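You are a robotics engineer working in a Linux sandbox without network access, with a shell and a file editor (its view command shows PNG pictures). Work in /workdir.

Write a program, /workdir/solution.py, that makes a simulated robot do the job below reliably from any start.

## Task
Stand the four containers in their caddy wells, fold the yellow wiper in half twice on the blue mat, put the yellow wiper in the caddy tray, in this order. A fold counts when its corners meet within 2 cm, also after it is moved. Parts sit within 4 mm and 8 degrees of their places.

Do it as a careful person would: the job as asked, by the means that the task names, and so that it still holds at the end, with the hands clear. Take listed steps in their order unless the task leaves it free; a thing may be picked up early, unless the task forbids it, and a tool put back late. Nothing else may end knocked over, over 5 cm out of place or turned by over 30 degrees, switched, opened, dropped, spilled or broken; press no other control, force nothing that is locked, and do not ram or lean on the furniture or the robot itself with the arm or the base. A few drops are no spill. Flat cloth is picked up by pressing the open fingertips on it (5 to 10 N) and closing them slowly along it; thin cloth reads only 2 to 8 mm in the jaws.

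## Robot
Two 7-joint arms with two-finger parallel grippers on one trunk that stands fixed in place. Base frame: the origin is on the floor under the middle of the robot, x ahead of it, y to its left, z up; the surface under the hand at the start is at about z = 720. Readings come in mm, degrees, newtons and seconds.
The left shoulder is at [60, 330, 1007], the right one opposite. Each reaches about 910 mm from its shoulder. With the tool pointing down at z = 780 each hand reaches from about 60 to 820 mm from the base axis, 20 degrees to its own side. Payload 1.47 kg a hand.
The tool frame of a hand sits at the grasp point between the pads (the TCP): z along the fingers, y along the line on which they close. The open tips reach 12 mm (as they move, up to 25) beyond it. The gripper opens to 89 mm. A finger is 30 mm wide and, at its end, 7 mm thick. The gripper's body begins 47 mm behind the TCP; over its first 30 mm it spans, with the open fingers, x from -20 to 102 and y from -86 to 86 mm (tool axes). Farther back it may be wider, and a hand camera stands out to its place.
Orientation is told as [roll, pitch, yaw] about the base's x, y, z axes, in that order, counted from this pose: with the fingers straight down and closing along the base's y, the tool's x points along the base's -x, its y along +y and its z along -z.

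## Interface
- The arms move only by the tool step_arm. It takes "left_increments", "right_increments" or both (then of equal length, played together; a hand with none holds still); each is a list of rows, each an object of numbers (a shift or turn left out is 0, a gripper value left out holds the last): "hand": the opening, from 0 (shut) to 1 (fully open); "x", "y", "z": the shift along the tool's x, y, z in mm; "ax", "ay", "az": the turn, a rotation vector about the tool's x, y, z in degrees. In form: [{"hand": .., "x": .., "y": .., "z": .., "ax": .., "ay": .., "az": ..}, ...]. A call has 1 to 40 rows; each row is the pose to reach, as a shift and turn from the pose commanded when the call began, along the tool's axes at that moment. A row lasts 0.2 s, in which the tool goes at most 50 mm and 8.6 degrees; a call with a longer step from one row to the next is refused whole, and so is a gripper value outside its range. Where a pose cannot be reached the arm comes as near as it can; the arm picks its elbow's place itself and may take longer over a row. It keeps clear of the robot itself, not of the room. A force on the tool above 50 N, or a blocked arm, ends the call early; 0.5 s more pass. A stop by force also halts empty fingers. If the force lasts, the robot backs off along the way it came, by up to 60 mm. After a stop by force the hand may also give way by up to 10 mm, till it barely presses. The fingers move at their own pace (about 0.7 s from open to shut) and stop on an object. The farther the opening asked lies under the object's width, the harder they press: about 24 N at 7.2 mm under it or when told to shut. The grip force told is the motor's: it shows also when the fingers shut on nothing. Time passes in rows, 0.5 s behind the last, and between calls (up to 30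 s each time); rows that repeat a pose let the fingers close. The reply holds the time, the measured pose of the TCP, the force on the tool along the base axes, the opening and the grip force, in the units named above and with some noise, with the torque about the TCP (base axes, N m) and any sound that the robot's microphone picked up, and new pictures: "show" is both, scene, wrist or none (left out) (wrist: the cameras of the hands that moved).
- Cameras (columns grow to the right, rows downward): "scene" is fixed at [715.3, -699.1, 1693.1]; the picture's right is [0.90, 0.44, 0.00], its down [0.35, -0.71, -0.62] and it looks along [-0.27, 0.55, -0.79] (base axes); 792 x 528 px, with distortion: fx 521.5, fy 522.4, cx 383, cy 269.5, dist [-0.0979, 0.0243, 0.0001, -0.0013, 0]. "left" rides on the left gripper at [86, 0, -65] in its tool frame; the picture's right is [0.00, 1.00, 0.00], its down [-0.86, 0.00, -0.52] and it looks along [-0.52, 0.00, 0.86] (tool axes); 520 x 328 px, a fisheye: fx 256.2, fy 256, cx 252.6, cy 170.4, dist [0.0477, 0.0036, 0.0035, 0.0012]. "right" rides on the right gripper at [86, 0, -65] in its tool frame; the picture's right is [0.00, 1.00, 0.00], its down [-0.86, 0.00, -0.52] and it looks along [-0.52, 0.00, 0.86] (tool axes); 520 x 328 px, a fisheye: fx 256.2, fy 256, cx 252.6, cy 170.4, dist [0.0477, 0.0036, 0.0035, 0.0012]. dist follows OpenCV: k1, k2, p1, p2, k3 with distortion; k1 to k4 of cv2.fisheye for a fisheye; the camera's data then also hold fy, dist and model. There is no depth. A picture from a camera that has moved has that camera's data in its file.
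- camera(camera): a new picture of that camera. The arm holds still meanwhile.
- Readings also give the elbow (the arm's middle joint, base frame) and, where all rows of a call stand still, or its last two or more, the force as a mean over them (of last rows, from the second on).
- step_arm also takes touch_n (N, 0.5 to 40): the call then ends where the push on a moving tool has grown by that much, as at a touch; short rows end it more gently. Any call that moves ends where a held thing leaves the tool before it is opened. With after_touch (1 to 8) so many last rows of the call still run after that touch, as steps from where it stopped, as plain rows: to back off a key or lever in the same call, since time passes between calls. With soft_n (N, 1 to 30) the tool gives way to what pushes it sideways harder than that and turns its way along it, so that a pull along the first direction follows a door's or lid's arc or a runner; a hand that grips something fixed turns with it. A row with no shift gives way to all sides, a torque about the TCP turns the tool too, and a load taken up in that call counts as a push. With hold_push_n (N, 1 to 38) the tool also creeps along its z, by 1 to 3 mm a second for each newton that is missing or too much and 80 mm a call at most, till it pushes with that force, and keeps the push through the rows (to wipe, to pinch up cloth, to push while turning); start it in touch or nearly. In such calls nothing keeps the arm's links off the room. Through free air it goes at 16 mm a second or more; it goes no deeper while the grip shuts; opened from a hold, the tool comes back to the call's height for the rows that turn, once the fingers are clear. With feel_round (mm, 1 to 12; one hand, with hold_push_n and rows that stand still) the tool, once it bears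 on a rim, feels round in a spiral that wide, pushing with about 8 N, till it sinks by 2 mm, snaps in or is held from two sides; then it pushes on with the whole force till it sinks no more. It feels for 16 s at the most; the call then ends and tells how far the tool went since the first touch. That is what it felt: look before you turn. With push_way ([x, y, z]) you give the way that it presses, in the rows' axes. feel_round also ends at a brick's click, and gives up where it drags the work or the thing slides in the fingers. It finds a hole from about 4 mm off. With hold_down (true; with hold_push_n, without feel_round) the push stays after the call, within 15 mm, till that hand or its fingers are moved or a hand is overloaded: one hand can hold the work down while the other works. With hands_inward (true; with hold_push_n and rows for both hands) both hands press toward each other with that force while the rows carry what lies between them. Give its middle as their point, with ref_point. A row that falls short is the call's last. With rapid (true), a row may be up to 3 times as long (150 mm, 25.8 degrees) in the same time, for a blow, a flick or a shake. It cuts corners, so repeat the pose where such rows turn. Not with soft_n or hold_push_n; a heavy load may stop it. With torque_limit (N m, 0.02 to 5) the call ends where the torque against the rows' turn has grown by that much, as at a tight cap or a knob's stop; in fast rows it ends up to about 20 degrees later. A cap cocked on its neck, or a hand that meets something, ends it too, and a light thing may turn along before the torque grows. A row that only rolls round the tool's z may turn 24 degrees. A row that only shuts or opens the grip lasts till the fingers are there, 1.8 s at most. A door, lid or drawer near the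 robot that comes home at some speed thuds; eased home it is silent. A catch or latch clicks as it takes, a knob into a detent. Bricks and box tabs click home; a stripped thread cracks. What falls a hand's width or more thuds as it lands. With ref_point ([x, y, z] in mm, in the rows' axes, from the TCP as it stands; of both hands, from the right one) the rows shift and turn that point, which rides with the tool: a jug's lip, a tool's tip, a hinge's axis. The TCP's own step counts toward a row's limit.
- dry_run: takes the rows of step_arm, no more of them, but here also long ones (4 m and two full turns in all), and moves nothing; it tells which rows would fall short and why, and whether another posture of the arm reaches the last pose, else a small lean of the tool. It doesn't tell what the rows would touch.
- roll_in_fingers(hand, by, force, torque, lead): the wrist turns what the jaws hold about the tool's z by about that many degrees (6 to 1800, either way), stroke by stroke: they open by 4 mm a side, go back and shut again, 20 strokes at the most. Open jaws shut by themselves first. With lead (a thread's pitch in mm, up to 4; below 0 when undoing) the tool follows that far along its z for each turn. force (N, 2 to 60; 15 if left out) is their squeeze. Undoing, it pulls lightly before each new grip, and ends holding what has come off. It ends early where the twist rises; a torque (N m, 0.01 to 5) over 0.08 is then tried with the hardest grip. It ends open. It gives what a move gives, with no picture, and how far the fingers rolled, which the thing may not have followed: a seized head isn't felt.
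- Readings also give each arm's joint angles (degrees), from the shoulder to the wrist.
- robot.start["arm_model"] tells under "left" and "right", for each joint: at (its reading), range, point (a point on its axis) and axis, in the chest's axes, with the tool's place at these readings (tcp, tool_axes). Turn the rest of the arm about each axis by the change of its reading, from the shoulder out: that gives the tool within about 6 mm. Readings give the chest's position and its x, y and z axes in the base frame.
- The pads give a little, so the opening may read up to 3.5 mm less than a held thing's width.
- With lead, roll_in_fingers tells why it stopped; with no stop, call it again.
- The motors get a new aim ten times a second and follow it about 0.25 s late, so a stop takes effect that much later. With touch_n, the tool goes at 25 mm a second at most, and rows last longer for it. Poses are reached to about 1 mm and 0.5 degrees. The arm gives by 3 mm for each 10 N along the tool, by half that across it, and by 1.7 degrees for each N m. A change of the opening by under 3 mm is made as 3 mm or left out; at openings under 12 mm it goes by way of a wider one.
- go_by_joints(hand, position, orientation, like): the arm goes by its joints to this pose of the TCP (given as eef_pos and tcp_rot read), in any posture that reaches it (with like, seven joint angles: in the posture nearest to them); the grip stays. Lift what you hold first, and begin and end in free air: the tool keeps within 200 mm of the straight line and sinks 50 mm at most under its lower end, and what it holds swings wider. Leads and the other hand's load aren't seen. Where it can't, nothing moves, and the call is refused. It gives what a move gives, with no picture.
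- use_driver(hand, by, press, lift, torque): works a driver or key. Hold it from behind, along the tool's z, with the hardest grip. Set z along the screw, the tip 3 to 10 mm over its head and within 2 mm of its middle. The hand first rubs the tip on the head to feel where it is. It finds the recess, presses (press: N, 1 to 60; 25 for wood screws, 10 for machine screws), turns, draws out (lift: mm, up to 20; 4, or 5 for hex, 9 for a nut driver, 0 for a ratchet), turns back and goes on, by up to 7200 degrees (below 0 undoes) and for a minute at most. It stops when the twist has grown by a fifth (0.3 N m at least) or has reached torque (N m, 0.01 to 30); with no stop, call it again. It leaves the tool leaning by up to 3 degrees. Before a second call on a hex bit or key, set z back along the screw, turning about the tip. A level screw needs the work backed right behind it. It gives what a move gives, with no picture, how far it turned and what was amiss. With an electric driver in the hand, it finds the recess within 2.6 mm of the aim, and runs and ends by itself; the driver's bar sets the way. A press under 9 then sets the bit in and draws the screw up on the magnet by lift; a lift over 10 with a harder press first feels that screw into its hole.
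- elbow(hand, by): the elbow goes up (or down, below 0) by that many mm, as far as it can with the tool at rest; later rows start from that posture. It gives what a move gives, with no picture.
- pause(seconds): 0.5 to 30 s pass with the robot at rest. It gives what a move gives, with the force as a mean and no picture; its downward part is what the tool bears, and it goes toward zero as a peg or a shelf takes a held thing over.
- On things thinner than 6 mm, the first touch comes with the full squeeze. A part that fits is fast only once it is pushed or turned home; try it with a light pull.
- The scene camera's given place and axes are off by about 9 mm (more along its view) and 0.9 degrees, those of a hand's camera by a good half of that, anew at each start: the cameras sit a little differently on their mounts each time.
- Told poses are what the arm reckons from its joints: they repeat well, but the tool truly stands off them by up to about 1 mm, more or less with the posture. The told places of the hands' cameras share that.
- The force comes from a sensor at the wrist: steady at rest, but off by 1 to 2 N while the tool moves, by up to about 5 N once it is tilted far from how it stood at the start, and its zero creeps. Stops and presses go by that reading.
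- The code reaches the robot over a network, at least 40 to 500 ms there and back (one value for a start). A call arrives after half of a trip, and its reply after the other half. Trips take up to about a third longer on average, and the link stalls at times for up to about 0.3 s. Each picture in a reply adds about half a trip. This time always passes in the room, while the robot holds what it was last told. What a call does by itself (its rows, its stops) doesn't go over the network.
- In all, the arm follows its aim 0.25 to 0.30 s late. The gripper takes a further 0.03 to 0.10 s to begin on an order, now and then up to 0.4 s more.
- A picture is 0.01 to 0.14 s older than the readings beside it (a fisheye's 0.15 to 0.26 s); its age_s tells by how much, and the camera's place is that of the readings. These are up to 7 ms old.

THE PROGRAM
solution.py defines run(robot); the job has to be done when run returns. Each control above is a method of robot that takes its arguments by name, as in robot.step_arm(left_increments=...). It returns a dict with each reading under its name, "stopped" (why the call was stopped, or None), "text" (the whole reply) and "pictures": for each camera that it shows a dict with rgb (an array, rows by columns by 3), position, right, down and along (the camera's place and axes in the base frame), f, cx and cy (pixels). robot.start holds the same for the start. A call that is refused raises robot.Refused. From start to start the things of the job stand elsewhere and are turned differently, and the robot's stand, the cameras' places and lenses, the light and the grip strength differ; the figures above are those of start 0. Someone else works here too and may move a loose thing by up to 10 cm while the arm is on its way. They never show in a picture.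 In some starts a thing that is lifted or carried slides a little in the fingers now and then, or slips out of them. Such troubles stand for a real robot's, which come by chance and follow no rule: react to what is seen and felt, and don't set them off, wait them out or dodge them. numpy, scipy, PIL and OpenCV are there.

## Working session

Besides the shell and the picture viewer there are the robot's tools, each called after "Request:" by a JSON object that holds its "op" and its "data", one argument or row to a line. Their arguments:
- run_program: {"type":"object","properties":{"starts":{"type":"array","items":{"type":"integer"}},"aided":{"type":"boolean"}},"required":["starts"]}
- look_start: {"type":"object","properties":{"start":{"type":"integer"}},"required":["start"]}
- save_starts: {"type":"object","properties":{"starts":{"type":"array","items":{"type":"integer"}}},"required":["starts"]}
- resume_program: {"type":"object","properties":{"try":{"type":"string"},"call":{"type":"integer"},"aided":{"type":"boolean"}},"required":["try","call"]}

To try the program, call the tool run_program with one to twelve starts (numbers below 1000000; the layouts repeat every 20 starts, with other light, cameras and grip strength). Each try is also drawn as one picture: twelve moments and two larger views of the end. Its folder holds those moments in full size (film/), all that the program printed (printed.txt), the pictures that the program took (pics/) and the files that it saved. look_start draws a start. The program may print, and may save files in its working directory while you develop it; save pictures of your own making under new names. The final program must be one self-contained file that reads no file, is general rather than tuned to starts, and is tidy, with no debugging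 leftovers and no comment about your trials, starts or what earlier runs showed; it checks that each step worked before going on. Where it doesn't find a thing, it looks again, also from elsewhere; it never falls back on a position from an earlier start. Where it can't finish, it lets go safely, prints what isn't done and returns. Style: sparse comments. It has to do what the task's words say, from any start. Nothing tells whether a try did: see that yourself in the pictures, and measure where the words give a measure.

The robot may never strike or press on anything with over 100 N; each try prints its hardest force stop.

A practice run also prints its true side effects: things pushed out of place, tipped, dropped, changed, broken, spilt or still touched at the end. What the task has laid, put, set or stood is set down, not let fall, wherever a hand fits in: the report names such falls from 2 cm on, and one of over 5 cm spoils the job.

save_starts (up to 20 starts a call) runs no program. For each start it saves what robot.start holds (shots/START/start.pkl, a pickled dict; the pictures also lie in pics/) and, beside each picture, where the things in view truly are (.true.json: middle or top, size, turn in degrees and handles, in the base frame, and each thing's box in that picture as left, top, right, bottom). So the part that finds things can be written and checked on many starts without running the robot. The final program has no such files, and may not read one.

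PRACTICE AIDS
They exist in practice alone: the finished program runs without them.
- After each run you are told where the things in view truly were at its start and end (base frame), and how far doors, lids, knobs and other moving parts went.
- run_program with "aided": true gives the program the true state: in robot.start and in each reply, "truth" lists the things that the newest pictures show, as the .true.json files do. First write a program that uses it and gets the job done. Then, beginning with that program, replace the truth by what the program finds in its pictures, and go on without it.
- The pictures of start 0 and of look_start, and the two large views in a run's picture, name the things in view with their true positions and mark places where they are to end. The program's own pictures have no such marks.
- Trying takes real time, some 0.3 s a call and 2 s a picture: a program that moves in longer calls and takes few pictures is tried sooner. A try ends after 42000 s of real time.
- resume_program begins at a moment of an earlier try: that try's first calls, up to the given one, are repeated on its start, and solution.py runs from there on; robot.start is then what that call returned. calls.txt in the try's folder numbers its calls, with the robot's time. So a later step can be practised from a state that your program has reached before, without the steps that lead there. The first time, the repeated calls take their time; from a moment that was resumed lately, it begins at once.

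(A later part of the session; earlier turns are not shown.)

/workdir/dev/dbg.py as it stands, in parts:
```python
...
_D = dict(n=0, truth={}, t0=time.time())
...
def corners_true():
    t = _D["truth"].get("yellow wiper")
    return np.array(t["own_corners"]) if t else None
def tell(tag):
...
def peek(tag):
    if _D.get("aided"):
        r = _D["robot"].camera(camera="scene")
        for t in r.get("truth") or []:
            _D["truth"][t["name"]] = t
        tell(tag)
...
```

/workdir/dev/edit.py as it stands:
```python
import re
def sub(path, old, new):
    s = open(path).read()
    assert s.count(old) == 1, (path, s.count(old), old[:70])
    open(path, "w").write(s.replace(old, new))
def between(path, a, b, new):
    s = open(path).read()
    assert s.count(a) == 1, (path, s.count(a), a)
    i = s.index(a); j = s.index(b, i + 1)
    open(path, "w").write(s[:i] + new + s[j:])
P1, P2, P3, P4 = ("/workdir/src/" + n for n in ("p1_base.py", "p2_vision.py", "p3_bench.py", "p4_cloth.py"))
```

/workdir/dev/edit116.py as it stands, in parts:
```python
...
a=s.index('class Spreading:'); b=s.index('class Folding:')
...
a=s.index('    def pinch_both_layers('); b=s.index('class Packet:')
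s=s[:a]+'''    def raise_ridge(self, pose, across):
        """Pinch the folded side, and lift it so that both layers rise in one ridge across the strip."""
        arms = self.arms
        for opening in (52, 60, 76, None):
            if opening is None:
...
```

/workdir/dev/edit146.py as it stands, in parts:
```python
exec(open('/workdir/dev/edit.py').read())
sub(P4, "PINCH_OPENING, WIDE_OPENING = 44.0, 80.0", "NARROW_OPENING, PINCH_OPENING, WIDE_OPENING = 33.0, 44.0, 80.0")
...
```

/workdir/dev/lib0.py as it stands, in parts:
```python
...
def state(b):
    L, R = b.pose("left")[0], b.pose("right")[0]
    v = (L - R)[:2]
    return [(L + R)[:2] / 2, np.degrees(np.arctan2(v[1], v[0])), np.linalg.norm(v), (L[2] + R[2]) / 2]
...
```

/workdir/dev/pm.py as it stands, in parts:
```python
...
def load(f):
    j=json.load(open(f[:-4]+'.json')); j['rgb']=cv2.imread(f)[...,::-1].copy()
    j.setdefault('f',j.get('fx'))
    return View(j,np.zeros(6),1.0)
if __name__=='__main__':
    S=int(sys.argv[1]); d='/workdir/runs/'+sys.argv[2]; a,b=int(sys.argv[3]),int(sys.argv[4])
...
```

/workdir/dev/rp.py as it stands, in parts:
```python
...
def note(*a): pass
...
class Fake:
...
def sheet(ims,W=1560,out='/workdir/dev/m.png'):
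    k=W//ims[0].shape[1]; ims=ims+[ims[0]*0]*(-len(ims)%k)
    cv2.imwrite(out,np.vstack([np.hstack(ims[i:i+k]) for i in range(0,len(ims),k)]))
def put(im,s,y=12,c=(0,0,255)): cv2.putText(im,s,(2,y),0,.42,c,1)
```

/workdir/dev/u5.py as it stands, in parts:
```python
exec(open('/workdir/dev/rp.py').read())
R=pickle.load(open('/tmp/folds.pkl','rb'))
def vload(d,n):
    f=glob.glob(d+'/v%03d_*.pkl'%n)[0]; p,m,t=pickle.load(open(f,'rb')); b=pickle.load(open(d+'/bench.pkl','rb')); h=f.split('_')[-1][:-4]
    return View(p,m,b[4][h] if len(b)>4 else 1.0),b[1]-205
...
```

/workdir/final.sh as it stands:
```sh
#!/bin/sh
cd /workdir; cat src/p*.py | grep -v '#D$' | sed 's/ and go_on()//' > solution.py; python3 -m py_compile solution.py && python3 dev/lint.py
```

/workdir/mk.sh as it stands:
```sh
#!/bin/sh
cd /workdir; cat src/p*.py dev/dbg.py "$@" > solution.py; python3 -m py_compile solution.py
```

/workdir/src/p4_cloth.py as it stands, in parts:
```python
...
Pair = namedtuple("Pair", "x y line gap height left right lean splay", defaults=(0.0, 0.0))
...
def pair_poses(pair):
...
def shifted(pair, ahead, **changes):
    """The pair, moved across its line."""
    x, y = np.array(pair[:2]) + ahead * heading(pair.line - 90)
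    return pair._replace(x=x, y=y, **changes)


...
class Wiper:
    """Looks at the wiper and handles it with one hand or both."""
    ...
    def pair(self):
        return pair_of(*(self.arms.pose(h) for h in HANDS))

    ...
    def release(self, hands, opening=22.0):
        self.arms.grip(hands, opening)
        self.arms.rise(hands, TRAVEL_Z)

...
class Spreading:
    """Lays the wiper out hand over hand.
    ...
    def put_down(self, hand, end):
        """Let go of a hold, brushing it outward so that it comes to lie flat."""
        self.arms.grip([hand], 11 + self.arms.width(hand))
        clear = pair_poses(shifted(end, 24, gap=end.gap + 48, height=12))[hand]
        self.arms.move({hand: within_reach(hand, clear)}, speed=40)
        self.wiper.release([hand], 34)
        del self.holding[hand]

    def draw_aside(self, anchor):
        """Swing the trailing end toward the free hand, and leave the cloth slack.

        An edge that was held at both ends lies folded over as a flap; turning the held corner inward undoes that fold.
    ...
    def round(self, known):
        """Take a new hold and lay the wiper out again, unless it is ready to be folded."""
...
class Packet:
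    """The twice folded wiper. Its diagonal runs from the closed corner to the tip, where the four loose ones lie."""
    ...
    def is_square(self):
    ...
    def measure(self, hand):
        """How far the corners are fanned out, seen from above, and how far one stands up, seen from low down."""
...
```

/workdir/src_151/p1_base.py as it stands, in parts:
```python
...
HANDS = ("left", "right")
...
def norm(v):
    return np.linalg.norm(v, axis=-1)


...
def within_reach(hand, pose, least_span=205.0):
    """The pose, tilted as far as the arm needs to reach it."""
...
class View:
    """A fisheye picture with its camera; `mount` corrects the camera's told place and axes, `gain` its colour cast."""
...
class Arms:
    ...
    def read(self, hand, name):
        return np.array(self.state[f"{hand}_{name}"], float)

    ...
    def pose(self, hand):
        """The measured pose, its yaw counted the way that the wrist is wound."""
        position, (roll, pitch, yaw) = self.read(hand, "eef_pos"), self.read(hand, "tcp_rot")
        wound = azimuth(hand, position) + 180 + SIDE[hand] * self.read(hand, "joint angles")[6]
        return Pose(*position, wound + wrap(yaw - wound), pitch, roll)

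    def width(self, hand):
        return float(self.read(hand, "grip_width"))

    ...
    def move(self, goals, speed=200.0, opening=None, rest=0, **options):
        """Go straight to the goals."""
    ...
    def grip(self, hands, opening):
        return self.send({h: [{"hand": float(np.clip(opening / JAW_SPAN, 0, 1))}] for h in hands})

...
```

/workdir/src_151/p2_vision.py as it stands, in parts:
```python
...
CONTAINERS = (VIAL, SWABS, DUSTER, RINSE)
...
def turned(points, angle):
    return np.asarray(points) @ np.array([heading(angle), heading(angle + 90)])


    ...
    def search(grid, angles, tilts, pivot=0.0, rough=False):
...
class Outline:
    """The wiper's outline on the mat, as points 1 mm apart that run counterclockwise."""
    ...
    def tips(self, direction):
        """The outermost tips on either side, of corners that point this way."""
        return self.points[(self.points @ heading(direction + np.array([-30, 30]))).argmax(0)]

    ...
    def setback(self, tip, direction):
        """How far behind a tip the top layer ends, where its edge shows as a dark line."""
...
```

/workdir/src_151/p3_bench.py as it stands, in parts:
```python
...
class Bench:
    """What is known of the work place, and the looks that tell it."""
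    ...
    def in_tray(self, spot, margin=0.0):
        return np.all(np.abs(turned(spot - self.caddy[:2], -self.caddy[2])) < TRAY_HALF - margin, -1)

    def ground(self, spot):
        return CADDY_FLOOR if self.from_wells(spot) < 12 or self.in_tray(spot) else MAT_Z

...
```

```bash
cd /workdir; cat runs/153_start62/log.txt | sed 's/array//g' | cut -c1-220
```

```text
case ('slack', 'unpinch', 'rub', 'twist')
brushed t 1066.70 ('left', ([674.3, 429.1, 755.9,  89.9]), 13.2, ([ 0. , -1.8,  0.2])) ('right', ([649.3,  56.1, 764.2, 269.5]), 1.5, ([-0.3,  1.9, -0.1]))
risen t 1069.10 ('left', ([673.3, 426.9, 898.9,  89.9]), 34.1, ([-0.6, -2.8, -1.8])) ('right', ([649.2,  57.4, 765.1, 269.5]), 1.5, ([-0.3,  3.4,  0.9]))
  T slack high [[561,295,725],[640,413,721],[573,291,727],[649,36,746]] d [142,139,267,274,13,378] 0.34
slack t 1073.20 ('left', ([621.1, 300. , 751.9,  89.9]), 34.1, ([-0.3, -0.8,  0.6])) ('right', ([649.2,  55.5, 763.9, 269.4]), 1.5, ([-0.8,  0.7, -0.3]))
  T slack [[561,295,724],[646,409,721],[574,291,726],[649,36,746]] d [142,138,267,274,14,374] 0.34
wall 57.20 Tue Jan  5 06:08:34 2027 1074.60
```

```bash
cd /workdir; python3 - <<'E'
exec(open('/workdir/dev/edit.py').read())
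sub(P4,'''        self.arms.grip([hand], 11 + self.arms.width(hand))
        clear = pair_poses(shifted(end, 24, gap=end.gap + 48, height=12))[hand]
        self.arms.move({hand: within_reach(hand, clear)}, speed=40)
        self.wiper.release([hand], 34)
        del self.holding[hand]
''','''        self.arms.grip([hand], 11 + self.arms.width(hand))
        clear = shifted(end, 24, gap=end.gap + 48, height=12)
        self.arms.move({hand: within_reach(hand, pair_poses(clear)[hand])}, speed=40)
        self.arms.grip([hand], 34)
        # Taut cloth can stay hooked on a fingertip, and drops off as the hand rises toward the other one.
        slack = clear._replace(gap=min(clear.gap, 450 - end.gap), height=156)
        self.arms.move({hand: within_reach(hand, pair_poses(slack)[hand])}, rest=1)
        del self.holding[hand]
''')
E
cat > dev/e1.py <<'E'
def run(robot):
    b = Bench(robot)
    b.mounts, b.middle, b.caddy, b.heap, *more = pickle.load(open("/workdir/runs/146_start62/bench.pkl", "rb"))
    if more: b.gains, b.ends = more
    b.seated = set(CONTAINERS); _D["robot"], _D["aided"] = robot, True
    wiper = Wiper(b); arms = b.arms
    def say(tag):
        note(tag, "t", arms.state["t"], *[(h, np.array(arms.pose(h))[:4], arms.width(h), arms.read(h, "force")) for h in HANDS])
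    try:
        gap = 350.57
        end = Pair(min(wiper.near_edge + 325, 655), wiper.lane + 55 + gap / 2, 90, gap, 20, 0, wiper.pair().right)
        s = Spreading(wiper); s.holding = {"right": 1, "left": .3}
        s.put_down("left", end); say("put down"); peek("put down")
        s.draw_aside("right"); say("aside"); peek("aside")
    except Exception:
        import traceback; note("CRASH", traceback.format_exc()[-900:])
    note("wall", time.time() - _D["t0"], time.ctime(), arms.state["t"])
E
./mk.sh dev/e1.py
```

```text
(no output)
```

Request:
{"op": "resume_program", "data": {
  "try": "146_start62",
  "call": 573,
  "aided": true
}}

```text
start 62: the program ran to its end; ended at 1074 s after 8 calls; force stops 0; side effects: wk wiper is still touched; picture: runs/154_start62/film.png
truly, at the start (base frame, mm): rinse bottle middle [534.0, 233.0, 790.0], turned 167.0 degrees; swab canister middle [510.0, 351.0, 773.0], turned 172.0 degrees; duster can middle [476.0, 4.0, 782.0], turned 101.0 degrees; lens fluid vial middle [697.0, 252.0, 764.0], turned -51.0 degrees; yellow wiper middle [505.0, -146.0, 736.0], its own corners [[585.0, -83.0, 721.0], [602.0, -179.0, 734.0], [393.0, -183.0, 721.0], [498.0, -63.0, 721.0]], 31% lying open; blue mat top [530.0, -130.0, 720.0], turned -90.0 degrees; caddy tray top [470.0, -440.0, 724.0], turned -90.0 degrees; wipe-down caddy middle [506.0, -440.0, 737.0], turned -90.0 degrees; laser line leaflet middle [841.0, -150.0, 853.0], turned 90.0 degrees
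truly, at the end (base frame, mm): rinse bottle middle [609.0, -358.0, 794.0], turned 168.0 degrees; swab canister middle [610.0, -536.0, 777.0], turned 172.0 degrees; duster can middle [610.0, -478.0, 786.0], turned 101.0 degrees; lens fluid vial middle [610.0, -420.0, 768.0], turned 128.0 degrees; yellow wiper middle [624.0, 73.0, 726.0], its own corners [[490.0, 102.0, 725.0], [742.0, 246.0, 736.0], [502.0, 101.0, 728.0], [633.0, -115.0, 747.0]], 45% lying open; blue mat top [530.0, -130.0, 720.0], turned -90.0 degrees; caddy tray top [470.0, -440.0, 724.0], turned -90.0 degrees; laser line leaflet middle [841.0, -150.0, 853.0], turned 90.0 degrees; beam shield middle [970.0, 155.0, 775.0], turned 180.0 degrees; wipe-down caddy middle [506.0, -440.0, 737.0], turned -90.0 degrees; laser tube middle [1018.0, 251.0, 745.0], turned -90.0 degrees; beam shield middle [1020.0, 155.0, 775.0], turned 180.0 degrees; detector tube middle [1082.0, 251.0, 745.0], turned -90.0 degrees; filter slide middle [1070.0, 155.0, 749.0], turned 180.0 degrees
```

```bash
cd /workdir; cat runs/154_start62/log.txt | sed 's/array//g' | cut -c1-220; ./final.sh; cat dev/u1.py
```

```text
put down t 1069.90 ('left', ([673.5, 279.2, 899.7,  89.8]), 34.1, ([-0.2, -0.5,  0.2])) ('right', ([649.4,  55.1, 763.9, 269.4]), 1.5, ([-0.5,  0.6,  0. ]))
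  T put down [[476,248,725],[697,435,736],[488,249,728],[649,35,746]] d [290,280,268,275,12,403] 0.46
aside t 1073.80 ('left', ([673.5, 279.7, 899.3,  89.8]), 34.1, ([-0.3, -0.6,  0.2])) ('right', ([623. , -98.9, 765. , 304.7]), 1.5, ([-0.4,  0.5, -0.2]))
  T aside [[490,102,725],[742,246,736],[502,101,728],[633,-115,747]] d [290,281,253,261,12,377] 0.45
wall 51.24 Tue Jan  5 06:13:05 2027 1073.80
attrs never read set()
2068 lines; 0 over 120; longest 120
exec(open('/workdir/dev/rp.py').read())
ims=[]; ok=0; tot=0
for d in sorted(glob.glob('/workdir/runs/151_*')):
    for B,n,h,p,get in views(d):
        W=Wiper(B); lane=W.lane
        if abs(p[2]-1120)>12 or abs(p[0]-max(W.near_edge+160,420))>4: continue
        if not (h=='right' and p[1]<lane-20 or h=='left' and p[1]>lane+250): continue
        v=get()
        try: o=Outline(v,p[:2],W.near_edge)
        except Trouble: continue
        tot+=1; S=Spreading(W)
        if S.hemline(o): ok+=1; continue
        if o.depth.max()<88: continue
        im=top(v,o.middle,190,222); cs=sorted(o.corners(),key=lambda c:c.tip[0])[:2]
        take=S.crossing(o,37)
        put(im,'%s:%d a%.2f'%(d[-3:],n,o.mask.sum()/CLOTH**2)); put(im,' '.join('q%.2f'%c.quality for c in sorted(cs,key=lambda c:-c.tip[1]))+' %d'%norm(cs[0].tip-cs[-1].tip)+(' T%d'%W.can_take(take) if take else ''),216,(255,255,255))
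        ims.append(im)
print(tot,ok,len(ims)); sheet(ims)
```

```bash
cd /workdir; python3 dev/u1.py
```

```text
151 37 44
```

View /workdir/dev/m.png

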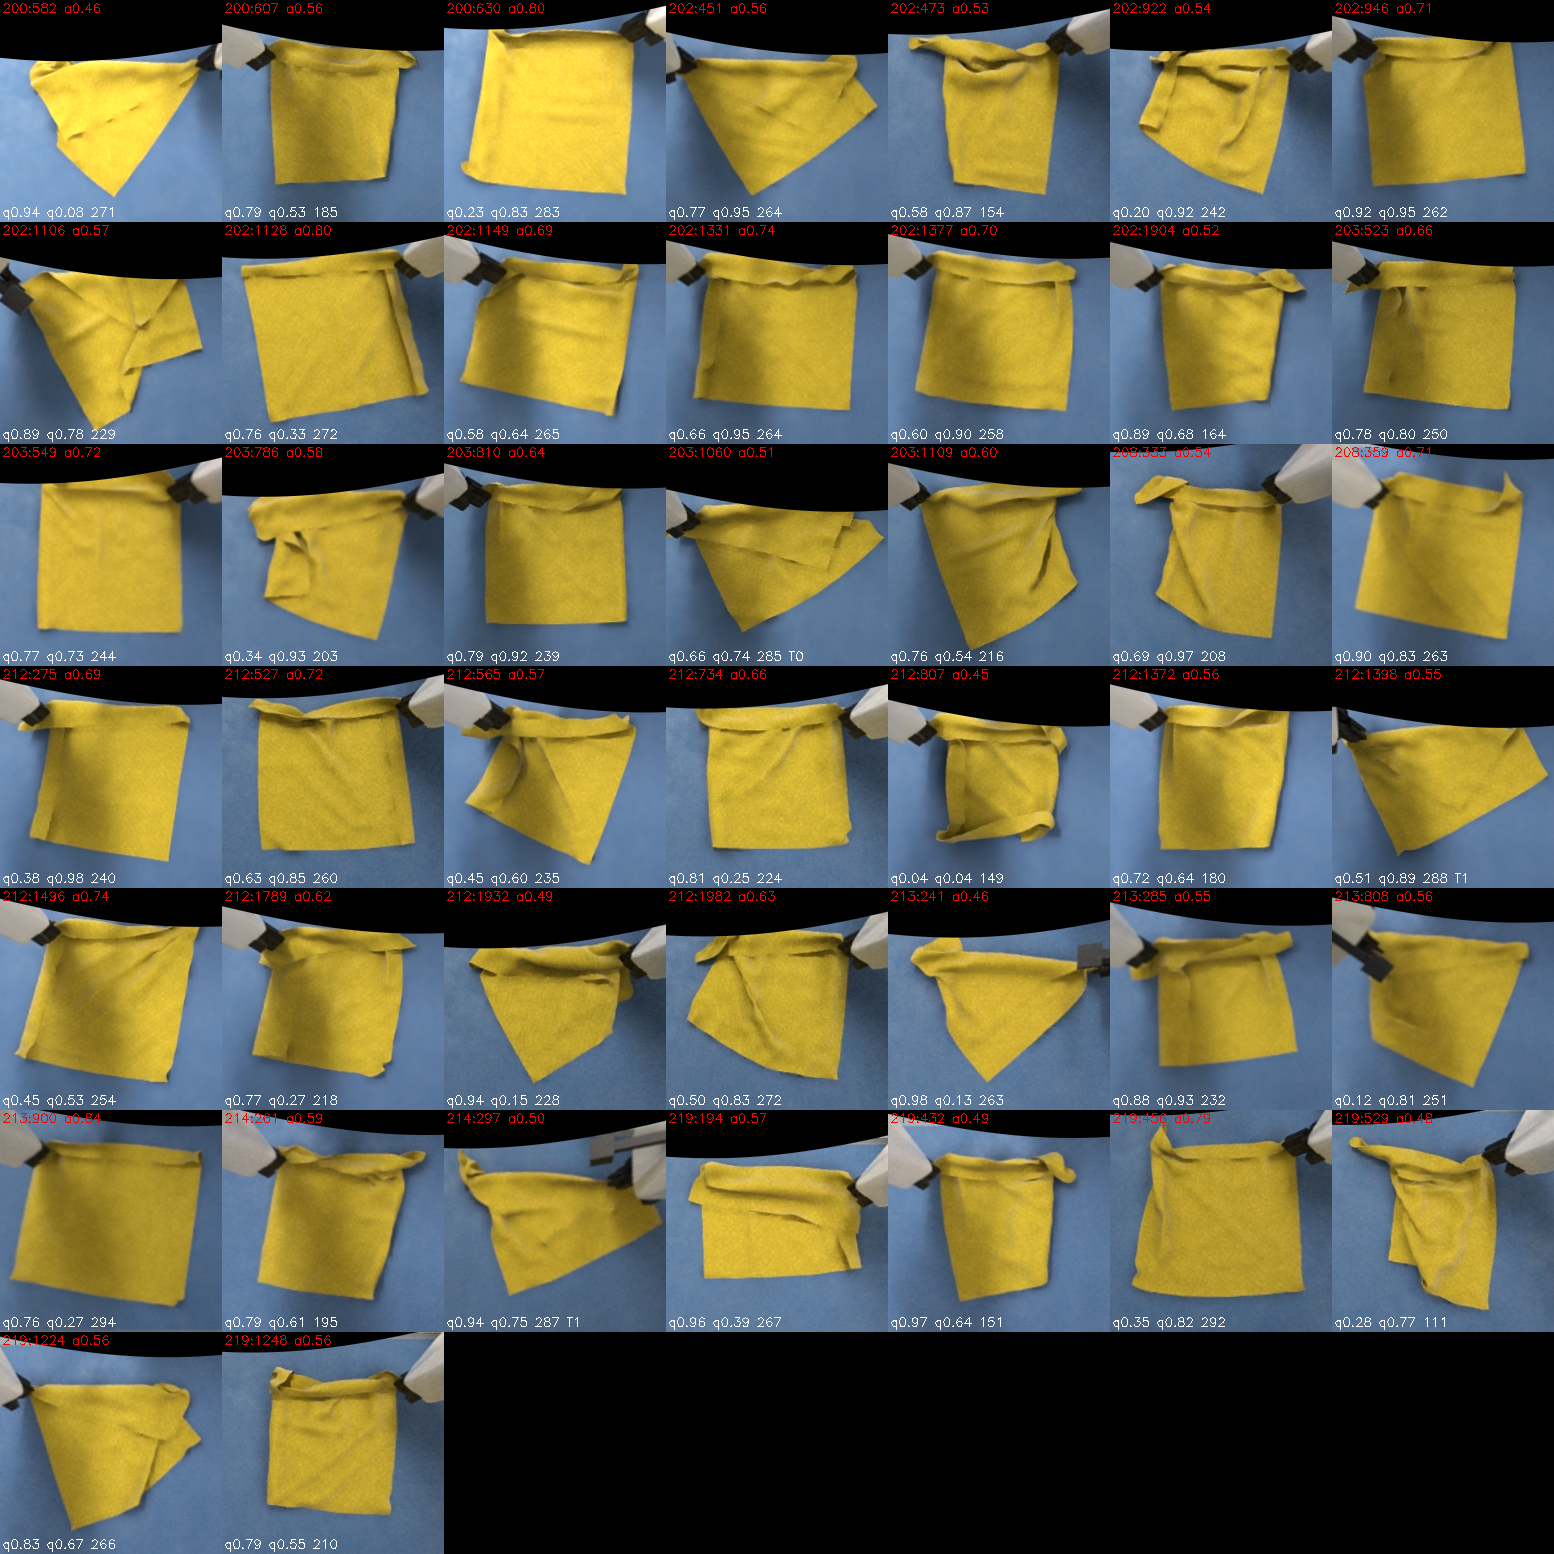

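```bash
cd /workdir; cat > dev/u6.py <<'E'
import glob,re,sys
for f in sorted(sum((glob.glob('/workdir/runs/%s_*/log.txt'%r) for r in sys.argv[1:]),[])):
    s=f.split('/')[-2].replace('_start','/')+' '
    on=False
    for l in open(f):
        w=l.split()
        if not w: continue
        if w[0]=='ROUND':
            on=True; s+=' |'+('<' if "'left'" in l else '>' if "'right'" in l else '%d:'%float(w[3]))
        if not on: continue
        if w[0]=='HOLD':
            m=re.search(r'depth ([\d.]+) true (?:\((\d), \[([\d.]+), ([\d.]+))?',l); s+=w[1][0].upper()+((m[2] if float(m[3])<12 else '?') if m[2] else ''); dep=''
        if w[0]=='lifted': s+='(%d/%.1f)'%(float(w[1]),float(w[2]))
        if w[0]=='stretch': s+='g%d'%(float(w[1])-7)
        if w[0]=='FLAP': s+=('OK' if w[3]=='True' else 'f' if w[1]=='True' else '')
        if 'turn hang' in l: s+='T'
        if w[0]=='FLAT': s+='FLAT'
        if w[0]=='PASSED': s+='+'
        if w[0]=='REDO': s+='\n      '
        if w[0]=='TROUBLE': s+='!'+''.join(x[0] for x in w[1:7])
    print(s)
E
python3 dev/u6.py 146
```

```text
146/52 
146/53  |232:L?(24/4.8) |<!twcbtw |294:L3(44/0.0)(49/1.5)(72/1.5)(94/0.0)!tfgnc3 |377:L3(44/0.0)(49/0.0)(72/2.7) |<R1(18/3.6)g223 |>L?(18/8.0)(23/2.4)g258 |< |<R?(18/2.7)g221 |> |>L3(18/2.4)g281 |<R0(18/3.2)g254 |> |>!twliab |837:L3(44/2.0) |<R?(18/2.0)g322 |>L?(18/2.7)g331 |<R1(18/2.0)g241f |>L?(18/4.4)(23/3.2)g245 |<R2(18/2.4)g266 |>L3(18/1.5)(23/2.0)g349 |>!apdnco |1242:L3(18/3.6) |<R?(18/3.6)g217 |>
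146/54 
146/55 
146/56  |222:L?(24/3.8) |<R2(18/2.6)g279 |>L3(18/2.6)g238f |<R1(18/1.9)g320 |>L0(18/3.5)g232 |<R3(18/2.9)g224 |> |>L1(18/1.9)g383 |<R2(44/2.6)g233OK |629:FLAT
       |711:L3(44/1.9)!amee(i |752:L3(18/2.9) |<!twliab |805:L?(44/3.2)(49/4.8)(72/3.2)(94/2.6) |<R?(18/3.5)g216OK |953:T |992:FLAT
       |1131:L2(44/1.3)(49/1.3)(72/0.0)(94/1.3)!twso1 |1219:L0(18/2.9) |<R1(18/2.6)g243f |>L?(18/2.9)g201f |<
146/57  |390:L?(24/4.1) |<R2(18/2.4)g253 |>L1(18/2.4)g252OK |524:FLAT+
       |682:R?(50/0.0)(55/0.0)!tfgnc7 |726:R?(44/2.0) |>L1(18/2.4)g265 |<R2(18/2.4)g241OK |842:FLAT+
       |975:R?(44/2.4) |>L1(18/2.4)g279 |<R0(18/2.4)g241f |>L3(18/2.4)g215OK |1154:T |1191:FLAT+
146/58  |193:L3(24/8.4) |<R1(18/1.9)g308 |>L0(18/1.9)g250OK |342:FLAT!tffiu4 |415:L?(44/1.5)(49/1.5)(72/0.4)(94/1.5)!amee(i |508:L2(44/3.4)(49/2.7) |<R1(18/2.7)g176 |>L0(18/2.7)g200f |<R3(18/2.3)g190f |>L2(18/2.3)g249OK |756:T |800:FLAT
       |902:L1(44/1.9)!amee(i |942:L?(44/1.9) |<!twliab |1005:L?(44/2.7) |<R?(18/2.7)g275 |>L2(18/2.7)g313 |<R3(18/1.9)g234f |>L0(18/2.3)g206f |<R1(18/1.5)(23/1.9)g185f |>L2(18/2.7)g246OK |1366:
146/59  |212:L?(24/2.8) |<R2(18/2.8)g207OK |304:T |341:FLAT
       |431:L?(50/2.5) |<R0(18/2.8)g318 |>L3(18/2.0)g239OK |573:T |611:FLAT+
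       |757:R?(50/2.8) |>L2(18/2.8)g321 |<R1(18/2.0)g250OK |883:T |917:FLAT
       |1074:R?(50/6.5) |>!twliab |1122:L?(18/2.0) |<R?(22/1.2)(27/2.0)g262 |<R?(22/2.0)g271 |>L?(18/2.8)g221f |<R2(18/3.5)g214f |>
146/60  |252:L?(24/3.6) |<!twliab |307:L?(44/3.1)(49/3.9)(72/2.5) |<R1(18/2.5)g323 |>L2(18/3.6)g241 |< |<R3(18/2.5)g228 |> |>L1(18/2.5)g386 |<R0(44/2.8)g232OK |687:FLAT!tffiu7 |736:L0(44/2.5) |<R2(18/2.8)g354 |>L3(44/0.0)(49/0.0)(72/1.1)!twso8 |903:L3(18/2.5) |<R2(18/2.5)g236OK |995:T |1031:FLAT+
       |1221:
146/61  |276:L?(24/3.9) |<R2(18/7.5)(23/3.9)g275 |>L1(18/2.3)!twso4 |432:L3(44/1.6)(49/2.1) |<R2(18/2.9)g248f |>L3(18/2.3)g199OK |610:T |647:FLAT!tffiu7 |742:L?(44/2.3)!amee(i |779:L?(44/3.1)(49/2.3) |<R0(18/2.3)g292 |>L3(18/2.1)g244OK |948:T |986:FLAT
       |1093:L?(50/2.3) |<!twliab |1158:L0(44/1.6)(49/2.1) |<R?(22/2.9)g298 |<R3(18/2.3)g231f |>L2(18/2.9)g228OK |1377:
146/62  |227:L3(24/2.4) |<R2(18/2.4)g225f |>L1(18/2.4)g191f |<R?(18/2.9)g319 |>L0(18/3.3)g219 |<R1(18/3.3)g237 |> |>L?(18/3.3)g229f |<R?(18/3.5)g283 |>L1(18/2.4)g241f |<R2(18/2.4)g229OK |694:T |731:FLAT
       |817:L0(44/2.9) |<R0(18/2.9)g373 |>L3(44/1.5)(49/0.0)(72/2.0)!twso9 |983:L1(44/2.4) |<R3(18/2.0)g350!amee(i |1085:L3(44/0.0)(49/2.4) |<R1(18/2.4)g351 |>L0(44/2.4)g223OK |1237:T |1271:FLAT
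       |1363:
146/63  |199:L?(24/2.3) |<R?(18/2.7)g236 |>L0(18/2.7)g277 |<R3(18/2.3)g236f |>L2(18/2.7)g242OK |422:FLAT
       |547:L?(50/2.3) |<R2(18/2.7)g320 |>L0(18/2.3)g378 |<R1(44/0.0)(49/2.1)g228OK |757:!twso7 |793:L1(44/1.7)(49/1.7)(72/1.7)(94/0.0)!tfgnc8 |874:L1(44/0.0)(49/0.0)(72/0.0)(94/1.7)!amee(i |969:L?(44/4.0)(49/4.0)(72/3.1)(94/2.3) |<R1(18/2.3)g240 |>L0(18/3.1)g252 |<R3(18/3.1)g235 |>L?(18/6.1)(23/6.7)(46/2.3)g229 |<R3(18/2.1)g251 |>L2(18/3.1)g234f |<
```

```bash
cd /workdir; cat > dev/u7.py <<'E'
exec(open('/workdir/dev/rp.py').read())
import re
def vload(d,n):
    f=glob.glob(d+'/v%03d_*.pkl'%n)[0]; p,m,t=pickle.load(open(f,'rb')); b=pickle.load(open(d+'/bench.pkl','rb')); h=f.split('_')[-1][:-4]
    C=[np.array(x['own_corners']) for x in t or [] if x['name']=='yellow wiper']
    return View(p,m,b[4][h] if len(b)>4 else 1.0),(C[0] if C else None)
def cases(runs):
    for d in sorted(sum((glob.glob('/workdir/runs/%s_*'%r) for r in runs),[])):
        if not os.path.exists(d+'/bench.pkl'): continue
        b=pickle.load(open(d+'/bench.pkl','rb'))
        for l in open(d+'/log.txt'):
            m=re.match(r'\s+T v(\d+) is_square',l)
            if m: vs=int(m[1])
            m=re.match(r'\s+MEASURE v(\d+)',l)
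            if m: yield d,b,vs,int(m[1])
def replay(d,b,vs,n):
    B=Bench(Fake()); B.mounts,B.middle,B.caddy=b[:3]; B.seated=set(CONTAINERS); W=Wiper(B); P=Packet(W)
    v,C=vload(d,vs); c=C.mean(0)[:2]+[70,-70]
    W.look=lambda: Outline(v,c,W.near_edge,B.ground(c)+2); W.make_room=lambda *a:0; B.arms.rise=lambda *a:0
    P.is_square(); (a,C),(lo,_)=vload(d,n-1),vload(d,n); it=iter([a,lo])
    B.look_from=lambda poses,rise: {h:next(it) for h in poses}
    hand='right' if B.in_tray(c) else 'left'
    return P,hand,P.measure(hand),C,a,lo
if __name__=='__main__':
    rows=[]
    for k in cases(sys.argv[1:]):
        try: P,hand,(fan,curl),C,a,lo=replay(*k)
        except Exception as e: print(k[0],k[3],e); continue
        L=turned(C[:,:2]-P.tip,-P.diagonal); g=P.bench.ground(P.tip)
        top_=Outline(a,P.tip,P.wiper.near_edge,g+1); t=top_.tips(P.diagonal)
        rows.append((norm(C[:,None]-C).max(),'%s v%3d %s | meas %4.1f fan %4.1f (spr %4.1f stag %4.1f back %2d) curl %4.1f | xy %4.1f along %2d lat %2d dz %2d'%(k[0][-11:].replace('_start','/'),k[3],hand[0],np.hypot(fan,curl),fan,norm(t[0]-t[1]),P.stagger,top_.setback(P.tip,P.diagonal),curl,norm(L[:,None]-L).max(),np.ptp(L[:,0]),np.ptp(L[:,1]),np.ptp(C[:,2]))))
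    for t,s in sorted(rows): print('%4.1f'%t,s)
E
python3 dev/u7.py 137 138 142 146
```

```text
 5.8 142/46 v 62 l | meas  7.6 fan  6.5 (spr  2.8 stag  6.5 back  0) curl  3.9 | xy  4.2 along  4 lat  2 dz  4
 6.1 142/43 v 72 l | meas 10.4 fan  5.7 (spr  4.8 stag  4.5 back  0) curl  8.7 | xy  3.2 along  1 lat  2 dz  6
 6.2 142/46 v 67 r | meas  8.2 fan  6.7 (spr  6.8 stag  2.5 back  0) curl  4.7 | xy  5.4 along  2 lat  5 dz  5
 6.5 138/34 v 58 r | meas  6.2 fan  4.7 (spr  7.7 stag  3.0 back  0) curl  4.0 | xy  5.1 along  1 lat  4 dz  4
 6.8 137/22 v 54 l | meas  7.4 fan  5.5 (spr  2.9 stag  5.5 back  0) curl  4.9 | xy  5.4 along  2 lat  4 dz  6
 6.8 137/22 v 58 r | meas  7.2 fan  5.8 (spr  6.7 stag  5.5 back  0) curl  4.4 | xy  6.1 along  3 lat  5 dz  6
 6.8 137/24 v 72 r | meas  9.4 fan  6.7 (spr  6.5 stag  4.5 back  0) curl  6.6 | xy  6.1 along  3 lat  4 dz  5
 7.0 146/57 v124 l | meas  7.8 fan  4.5 (spr  3.7 stag  4.5 back  0) curl  6.4 | xy  6.1 along  3 lat  4 dz  6
 7.9 138/34 v 54 l | meas  5.8 fan  5.5 (spr  2.8 stag  5.5 back  0) curl  1.7 | xy  7.3 along  6 lat  6 dz  3
 8.1 138/20 v 89 l | meas  8.0 fan  4.7 (spr  4.8 stag  4.5 back  0) curl  6.5 | xy  4.1 along  2 lat  3 dz  8
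 9.1 146/59 v 64 l | meas 11.6 fan 10.4 (spr 11.3 stag  9.5 back  0) curl  5.3 | xy  8.9 along  5 lat  8 dz  7
10.1 138/20 v 93 r | meas 10.9 fan  5.5 (spr  5.7 stag  5.5 back  0) curl  9.4 | xy  5.0 along  2 lat  4 dz 10
10.7 146/57 v129 r | meas 10.0 fan  7.3 (spr  3.8 stag  2.5 back  5) curl  6.8 | xy  9.1 along  6 lat  8 dz  8
10.8 146/59 v 69 r | meas 11.3 fan  9.5 (spr  1.8 stag  9.5 back  4) curl  6.2 | xy  9.4 along  6 lat  8 dz  6
11.5 142/43 v 77 r | meas 12.9 fan  9.0 (spr  4.8 stag  9.0 back  0) curl  9.2 | xy  8.5 along  8 lat  5 dz  8
11.5 146/60 v 83 l | meas 12.0 fan  9.6 (spr  9.6 stag  6.5 back  0) curl  7.1 | xy  8.2 along  5 lat  7 dz 10
11.7 137/31 v 58 r | meas 13.3 fan  9.8 (spr  8.7 stag  3.5 back  5) curl  9.0 | xy 11.0 along  7 lat  8 dz  7
11.9 137/31 v 52 l | meas 14.4 fan  9.7 (spr 10.7 stag  2.5 back  4) curl 10.7 | xy 11.2 along  6 lat  9 dz  6
12.1 142/46 v 84 l | meas  9.4 fan  6.8 (spr  7.9 stag  4.5 back  0) curl  6.5 | xy 11.7 along  5 lat 10 dz  3
12.4 142/46 v 89 r | meas 16.9 fan 14.4 (spr 15.2 stag  6.5 back  0) curl  8.9 | xy 10.8 along  2 lat 10 dz  6
12.4 142/47 v109 r | meas 14.4 fan 10.4 (spr  7.7 stag  4.0 back  7) curl 10.0 | xy 11.0 along  8 lat  9 dz 10
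12.4 137/24 v 68 l | meas 14.8 fan 14.0 (spr 15.1 stag  7.5 back  4) curl  4.8 | xy 12.0 along  3 lat 12 dz  3
12.7 137/28 v 63 r | meas 14.5 fan 14.0 (spr 14.9 stag  4.0 back  4) curl  4.0 | xy 12.6 along  5 lat 12 dz  4
13.0 138/39 v 84 l | meas 13.7 fan 10.8 (spr 11.6 stag  4.0 back  0) curl  8.6 | xy  9.8 along  4 lat  9 dz 11
13.3 137/25 v 62 l | meas 15.0 fan 10.4 (spr 12.6 stag  4.5 back  6) curl 10.9 | xy 10.8 along  3 lat 10 dz 12
13.3 142/49 v 59 l | meas 16.6 fan 16.0 (spr 16.3 stag  7.5 back  4) curl  4.3 | xy 12.7 along  6 lat 12 dz  5
13.7 137/25 v 64 l | meas 13.9 fan  9.3 (spr 13.5 stag  4.5 back  4) curl 10.3 | xy 11.4 along  3 lat 11 dz 12
13.7 137/31 v 54 l | meas 17.6 fan 16.3 (spr 16.1 stag  2.5 back  4) curl  6.7 | xy 13.4 along  4 lat 12 dz  5
13.7 142/47 v104 l | meas 18.9 fan 16.6 (spr 16.0 stag  7.5 back  9) curl  8.9 | xy 12.8 along  3 lat 12 dz  9
13.8 146/57 v104 l | meas 18.5 fan 16.7 (spr 15.8 stag  9.5 back  4) curl  8.1 | xy 13.5 along  4 lat 13 dz  8
13.9 138/38 v131 r | meas 15.9 fan 14.2 (spr 14.9 stag  5.5 back  0) curl  7.0 | xy 13.6 along  4 lat 12 dz  6
14.4 138/32 v 59 l | meas 13.4 fan 12.0 (spr  8.9 stag 12.0 back  0) curl  5.9 | xy 13.0 along 11 lat  7 dz  6
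15.3 138/39 v 82 l | meas 16.4 fan 12.4 (spr 11.6 stag  4.0 back  0) curl 10.6 | xy 10.3 along  5 lat 10 dz 13
15.6 137/37 v 73 l | meas 19.8 fan 17.9 (spr 17.9 stag  4.5 back  5) curl  8.5 | xy 14.4 along  2 lat 14 dz  9
15.7 146/60 v 81 l | meas 14.3 fan  9.7 (spr  8.7 stag  6.5 back  0) curl 10.6 | xy  8.2 along  7 lat  7 dz 14
15.9 138/32 v 63 r | meas 14.7 fan 12.9 (spr  2.9 stag  5.0 back 11) curl  7.1 | xy 13.2 along  8 lat  9 dz 11
16.2 142/47 v 84 r | meas  9.1 fan  2.0 (spr  1.9 stag  2.0 back  0) curl  8.8 | xy 14.1 along 11 lat  8 dz  9
16.3 138/27 v 72 l | meas 15.2 fan  5.9 (spr  4.8 stag  5.5 back  0) curl 14.0 | xy  5.4 along  4 lat  4 dz 16
16.3 146/57 v 87 l | meas 17.4 fan 16.7 (spr 15.8 stag 13.5 back  4) curl  5.1 | xy 16.3 along  6 lat 16 dz  5
16.4 146/59 v 80 l | meas 17.7 fan 17.1 (spr 15.7 stag  7.5 back  4) curl  4.8 | xy 15.3 along  6 lat 14 dz  7
16.6 142/41 v 47 l | meas 18.4 fan 17.7 (spr 17.5 stag  8.5 back  5) curl  5.0 | xy 16.3 along  4 lat 16 dz  6
16.6 137/21 v 52 l | meas 17.7 fan 13.2 (spr 13.2 stag  9.0 back  0) curl 11.8 | xy 12.0 along  2 lat 12 dz 13
16.6 137/21 v 54 l | meas 17.8 fan 13.6 (spr 13.0 stag  9.0 back  0) curl 11.6 | xy 12.0 along  2 lat 12 dz 13
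16.7 137/25 v 60 l | meas 14.5 fan  7.9 (spr  8.7 stag  4.5 back  4) curl 12.2 | xy 10.6 along  4 lat 10 dz 15
17.0 146/57 v 92 r | meas 13.0 fan 11.4 (spr  1.9 stag  7.5 back 10) curl  6.1 | xy 16.5 along  8 lat 15 dz  8
17.1 137/21 v 50 l | meas 18.3 fan 13.0 (spr 13.0 stag  9.0 back  0) curl 12.9 | xy 11.4 along  3 lat 11 dz 14
17.3 138/27 v 70 l | meas 16.3 fan  6.7 (spr  5.8 stag  5.5 back  0) curl 14.9 | xy  6.1 along  5 lat  4 dz 17
17.3 142/47 v 79 l | meas 16.5 fan 15.5 (spr  2.8 stag 15.5 back  0) curl  5.7 | xy 16.3 along 13 lat  9 dz  6
17.5 138/27 v 76 r | meas 15.8 fan  6.0 (spr  4.7 stag  6.0 back  0) curl 14.6 | xy  7.6 along  7 lat  4 dz 16
17.5 142/41 v 52 r | meas 15.5 fan 14.4 (spr  2.8 stag  5.0 back 13) curl  5.8 | xy 17.3 along  7 lat 16 dz  6
17.7 146/56 v 80 l | meas 20.1 fan 19.5 (spr 19.0 stag  9.5 back  4) curl  4.7 | xy 17.1 along  6 lat 16 dz  8
17.8 138/39 v 63 l | meas 20.8 fan 19.4 (spr 18.5 stag  6.5 back  5) curl  7.4 | xy 16.4 along  3 lat 16 dz  7
18.1 138/30 v 77 l | meas 21.9 fan 19.7 (spr 19.3 stag 11.0 back 10) curl  9.5 | xy 18.0 along  7 lat 17 dz  8
18.1 138/39 v 88 r | meas 16.2 fan 12.8 (spr  9.6 stag  6.5 back  7) curl 10.0 | xy 13.6 along 12 lat 10 dz 12
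18.1 146/60 v 88 r | meas 12.0 fan  9.9 (spr  3.8 stag  0.0 back  8) curl  6.8 | xy 16.6 along 11 lat 14 dz 12
18.3 137/24 v 57 l | meas 20.1 fan 19.1 (spr 18.6 stag  6.0 back  4) curl  6.0 | xy 18.0 along  7 lat 17 dz  7
18.5 138/27 v 68 l | meas 16.0 fan  5.8 (spr  6.7 stag  5.5 back  0) curl 14.9 | xy  6.4 along  6 lat  4 dz 18
18.6 146/62 v 94 l | meas 22.9 fan 21.9 (spr 21.3 stag  4.5 back  5) curl  6.5 | xy 18.6 along  2 lat 18 dz  3
18.8 146/59 v 85 r | meas 19.1 fan 18.8 (spr  6.7 stag  3.5 back 14) curl  3.3 | xy 18.1 along  9 lat 16 dz  6
18.8 142/48 v 80 l | meas 20.9 fan 18.9 (spr 18.6 stag  9.0 back  4) curl  9.0 | xy 17.5 along  6 lat 16 dz 11
18.9 137/28 v 59 l | meas  7.2 fan  6.7 (spr  7.6 stag  4.5 back  0) curl  2.7 | xy 18.9 along  7 lat 18 dz  1
19.5 146/61 v 73 l | meas 27.1 fan 23.9 (spr 22.4 stag  9.5 back  5) curl 12.9 | xy 19.1 along  3 lat 19 dz 15
19.8 138/38 v127 l | meas 15.3 fan 13.9 (spr 13.7 stag  5.5 back  0) curl  6.4 | xy 19.7 along  7 lat 18 dz  7
20.1 138/26 v 55 l | meas 20.7 fan 12.7 (spr 12.8 stag  3.5 back  0) curl 16.4 | xy 18.4 along  6 lat 17 dz 17
20.1 138/26 v 57 l | meas 20.3 fan 12.6 (spr 13.6 stag  3.5 back  0) curl 15.9 | xy 18.4 along  6 lat 17 dz 17
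20.1 138/34 v 71 l | meas 24.0 fan 23.1 (spr 22.1 stag  7.5 back  0) curl  6.5 | xy 19.2 along  6 lat 18 dz  7
20.3 146/57 v109 r | meas 18.0 fan 16.4 (spr  2.8 stag  5.0 back 14) curl  7.3 | xy 19.1 along 11 lat 15 dz  8
21.7 138/20 v104 l | meas 23.5 fan 23.1 (spr 23.0 stag  7.5 back  6) curl  4.4 | xy 20.6 along  6 lat 19 dz  7
22.5 142/45 v 82 l | meas 22.9 fan 15.0 (spr 15.7 stag  5.0 back  0) curl 17.3 | xy 17.0 along  4 lat 17 dz 19
23.0 137/23 v 67 l | meas 29.5 fan 29.2 (spr 25.8 stag  9.0 back  0) curl  4.3 | xy 23.0 along  2 lat 22 dz  2
23.3 138/27 v 98 l | meas 26.6 fan 21.0 (spr 19.5 stag  6.5 back  4) curl 16.4 | xy 17.0 along  4 lat 16 dz 17
23.4 142/49 v 64 r | meas 20.3 fan 19.8 (spr  7.7 stag  3.0 back 16) curl  4.7 | xy 23.0 along 13 lat 18 dz  4
23.4 146/63 v 57 l | meas 20.1 fan  7.7 (spr  6.6 stag  7.5 back  0) curl 18.6 | xy 19.0 along  8 lat 17 dz 20
23.6 146/56 v 66 l | meas 25.7 fan 25.3 (spr 26.1 stag 12.0 back  0) curl  4.5 | xy 22.8 along  7 lat 22 dz  7
23.9 142/42 v 91 l | meas 27.2 fan 24.8 (spr 25.8 stag 10.5 back  0) curl 11.2 | xy 23.7 along  7 lat 22 dz 10
25.1 137/28 v 78 l | meas 24.8 fan 22.1 (spr 23.3 stag  4.5 back  6) curl 11.2 | xy 21.6 along  6 lat 21 dz 14
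26.0 137/22 v 72 l | meas 27.7 fan 25.9 (spr 26.1 stag  4.5 back  5) curl  9.8 | xy 25.8 along  6 lat 25 dz  9
26.4 146/58 v 59 l | meas 27.4 fan 21.8 (spr 21.0 stag  6.5 back  4) curl 16.6 | xy 21.0 along 14 lat 17 dz 23
27.7 138/36 v 55 l | meas 24.0 fan 20.2 (spr 21.3 stag 15.5 back  0) curl 13.0 | xy 27.6 along  9 lat 27 dz 17
29.2 138/26 v 53 l | meas 24.9 fan 13.9 (spr 13.8 stag  3.5 back  0) curl 20.7 | xy 19.2 along 11 lat 18 dz 25
30.5 142/51 v 60 l | meas 26.1 fan 24.7 (spr 31.1 stag  6.5 back  8) curl  8.4 | xy 30.5 along  3 lat 30 dz  9
30.8 146/59 v 53 l | meas 28.8 fan 28.2 (spr 29.2 stag  7.0 back  9) curl  5.5 | xy 30.8 along  6 lat 30 dz  5
30.8 146/62 v 76 l | meas 31.8 fan 30.8 (spr 31.1 stag 14.5 back  5) curl  8.1 | xy 30.0 along  7 lat 29 dz  9
31.3 142/51 v 72 l | meas 28.6 fan 24.0 (spr 25.1 stag  5.5 back  4) curl 15.6 | xy 24.0 along 11 lat 21 dz 20
34.0 137/33 v 66 l | meas  inf fan  inf (spr 32.8 stag 11.5 back  5) curl  6.2 | xy 33.3 along  6 lat 33 dz  8
43.8 142/41 v 81 l | meas  inf fan  inf (spr  8.8 stag  2.5 back 19) curl 24.2 | xy 31.9 along 31 lat 12 dz 32
44.6 138/33 v 78 l | meas  inf fan  inf (spr 41.0 stag 10.5 back  7) curl 12.6 | xy 39.8 along  4 lat 39 dz 20
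44.7 138/34 v 89 r | meas  inf fan  inf (spr  3.7 stag  5.0 back  0) curl 10.5 | xy 44.6 along 34 lat 28 dz  9
67.1 138/34 v 85 l | meas  inf fan  inf (spr  6.7 stag  6.0 back  0) curl  4.5 | xy 67.1 along 58 lat 34 dz  4
67.1 138/34 v 83 l | meas  inf fan  inf (spr  5.9 stag  6.0 back  0) curl  7.1 | xy 67.1 along 58 lat 34 dz  6
```

```bash
cd /workdir; cat > dev/u8.py <<'E'
exec(open('/workdir/dev/rp.py').read())
R=pickle.load(open('/tmp/folds.pkl','rb')); rows=[]
for r in R:
    if 'Lpacket' not in r: continue
    f=glob.glob(r['d']+'/v%03d_left.pkl'%(r['vs']+1))
    if not f: continue
    p=pickle.load(open(f[0],'rb'))[0]; L=r['Lpacket']; a=(L[:,0]+L[:,1])/2**.5
    im=cv2.resize(np.ascontiguousarray(p['rgb'][120:230,198:308,::-1]),(195,195),interpolation=cv2.INTER_CUBIC)
    put(im,'%s %s'%(r['d'][-11:].replace('_start','/'),[w for w in r['w'] if ',' in w][-1]),12,(0,0,255)); put(im,str(a.round().astype(int).tolist()),190,(255,255,255))
    rows.append((a[1],im))
sheet([im for _,im in sorted(rows,key=lambda x:-x[0])])
E
python3 dev/u8.py
```

```text
(no output)
```

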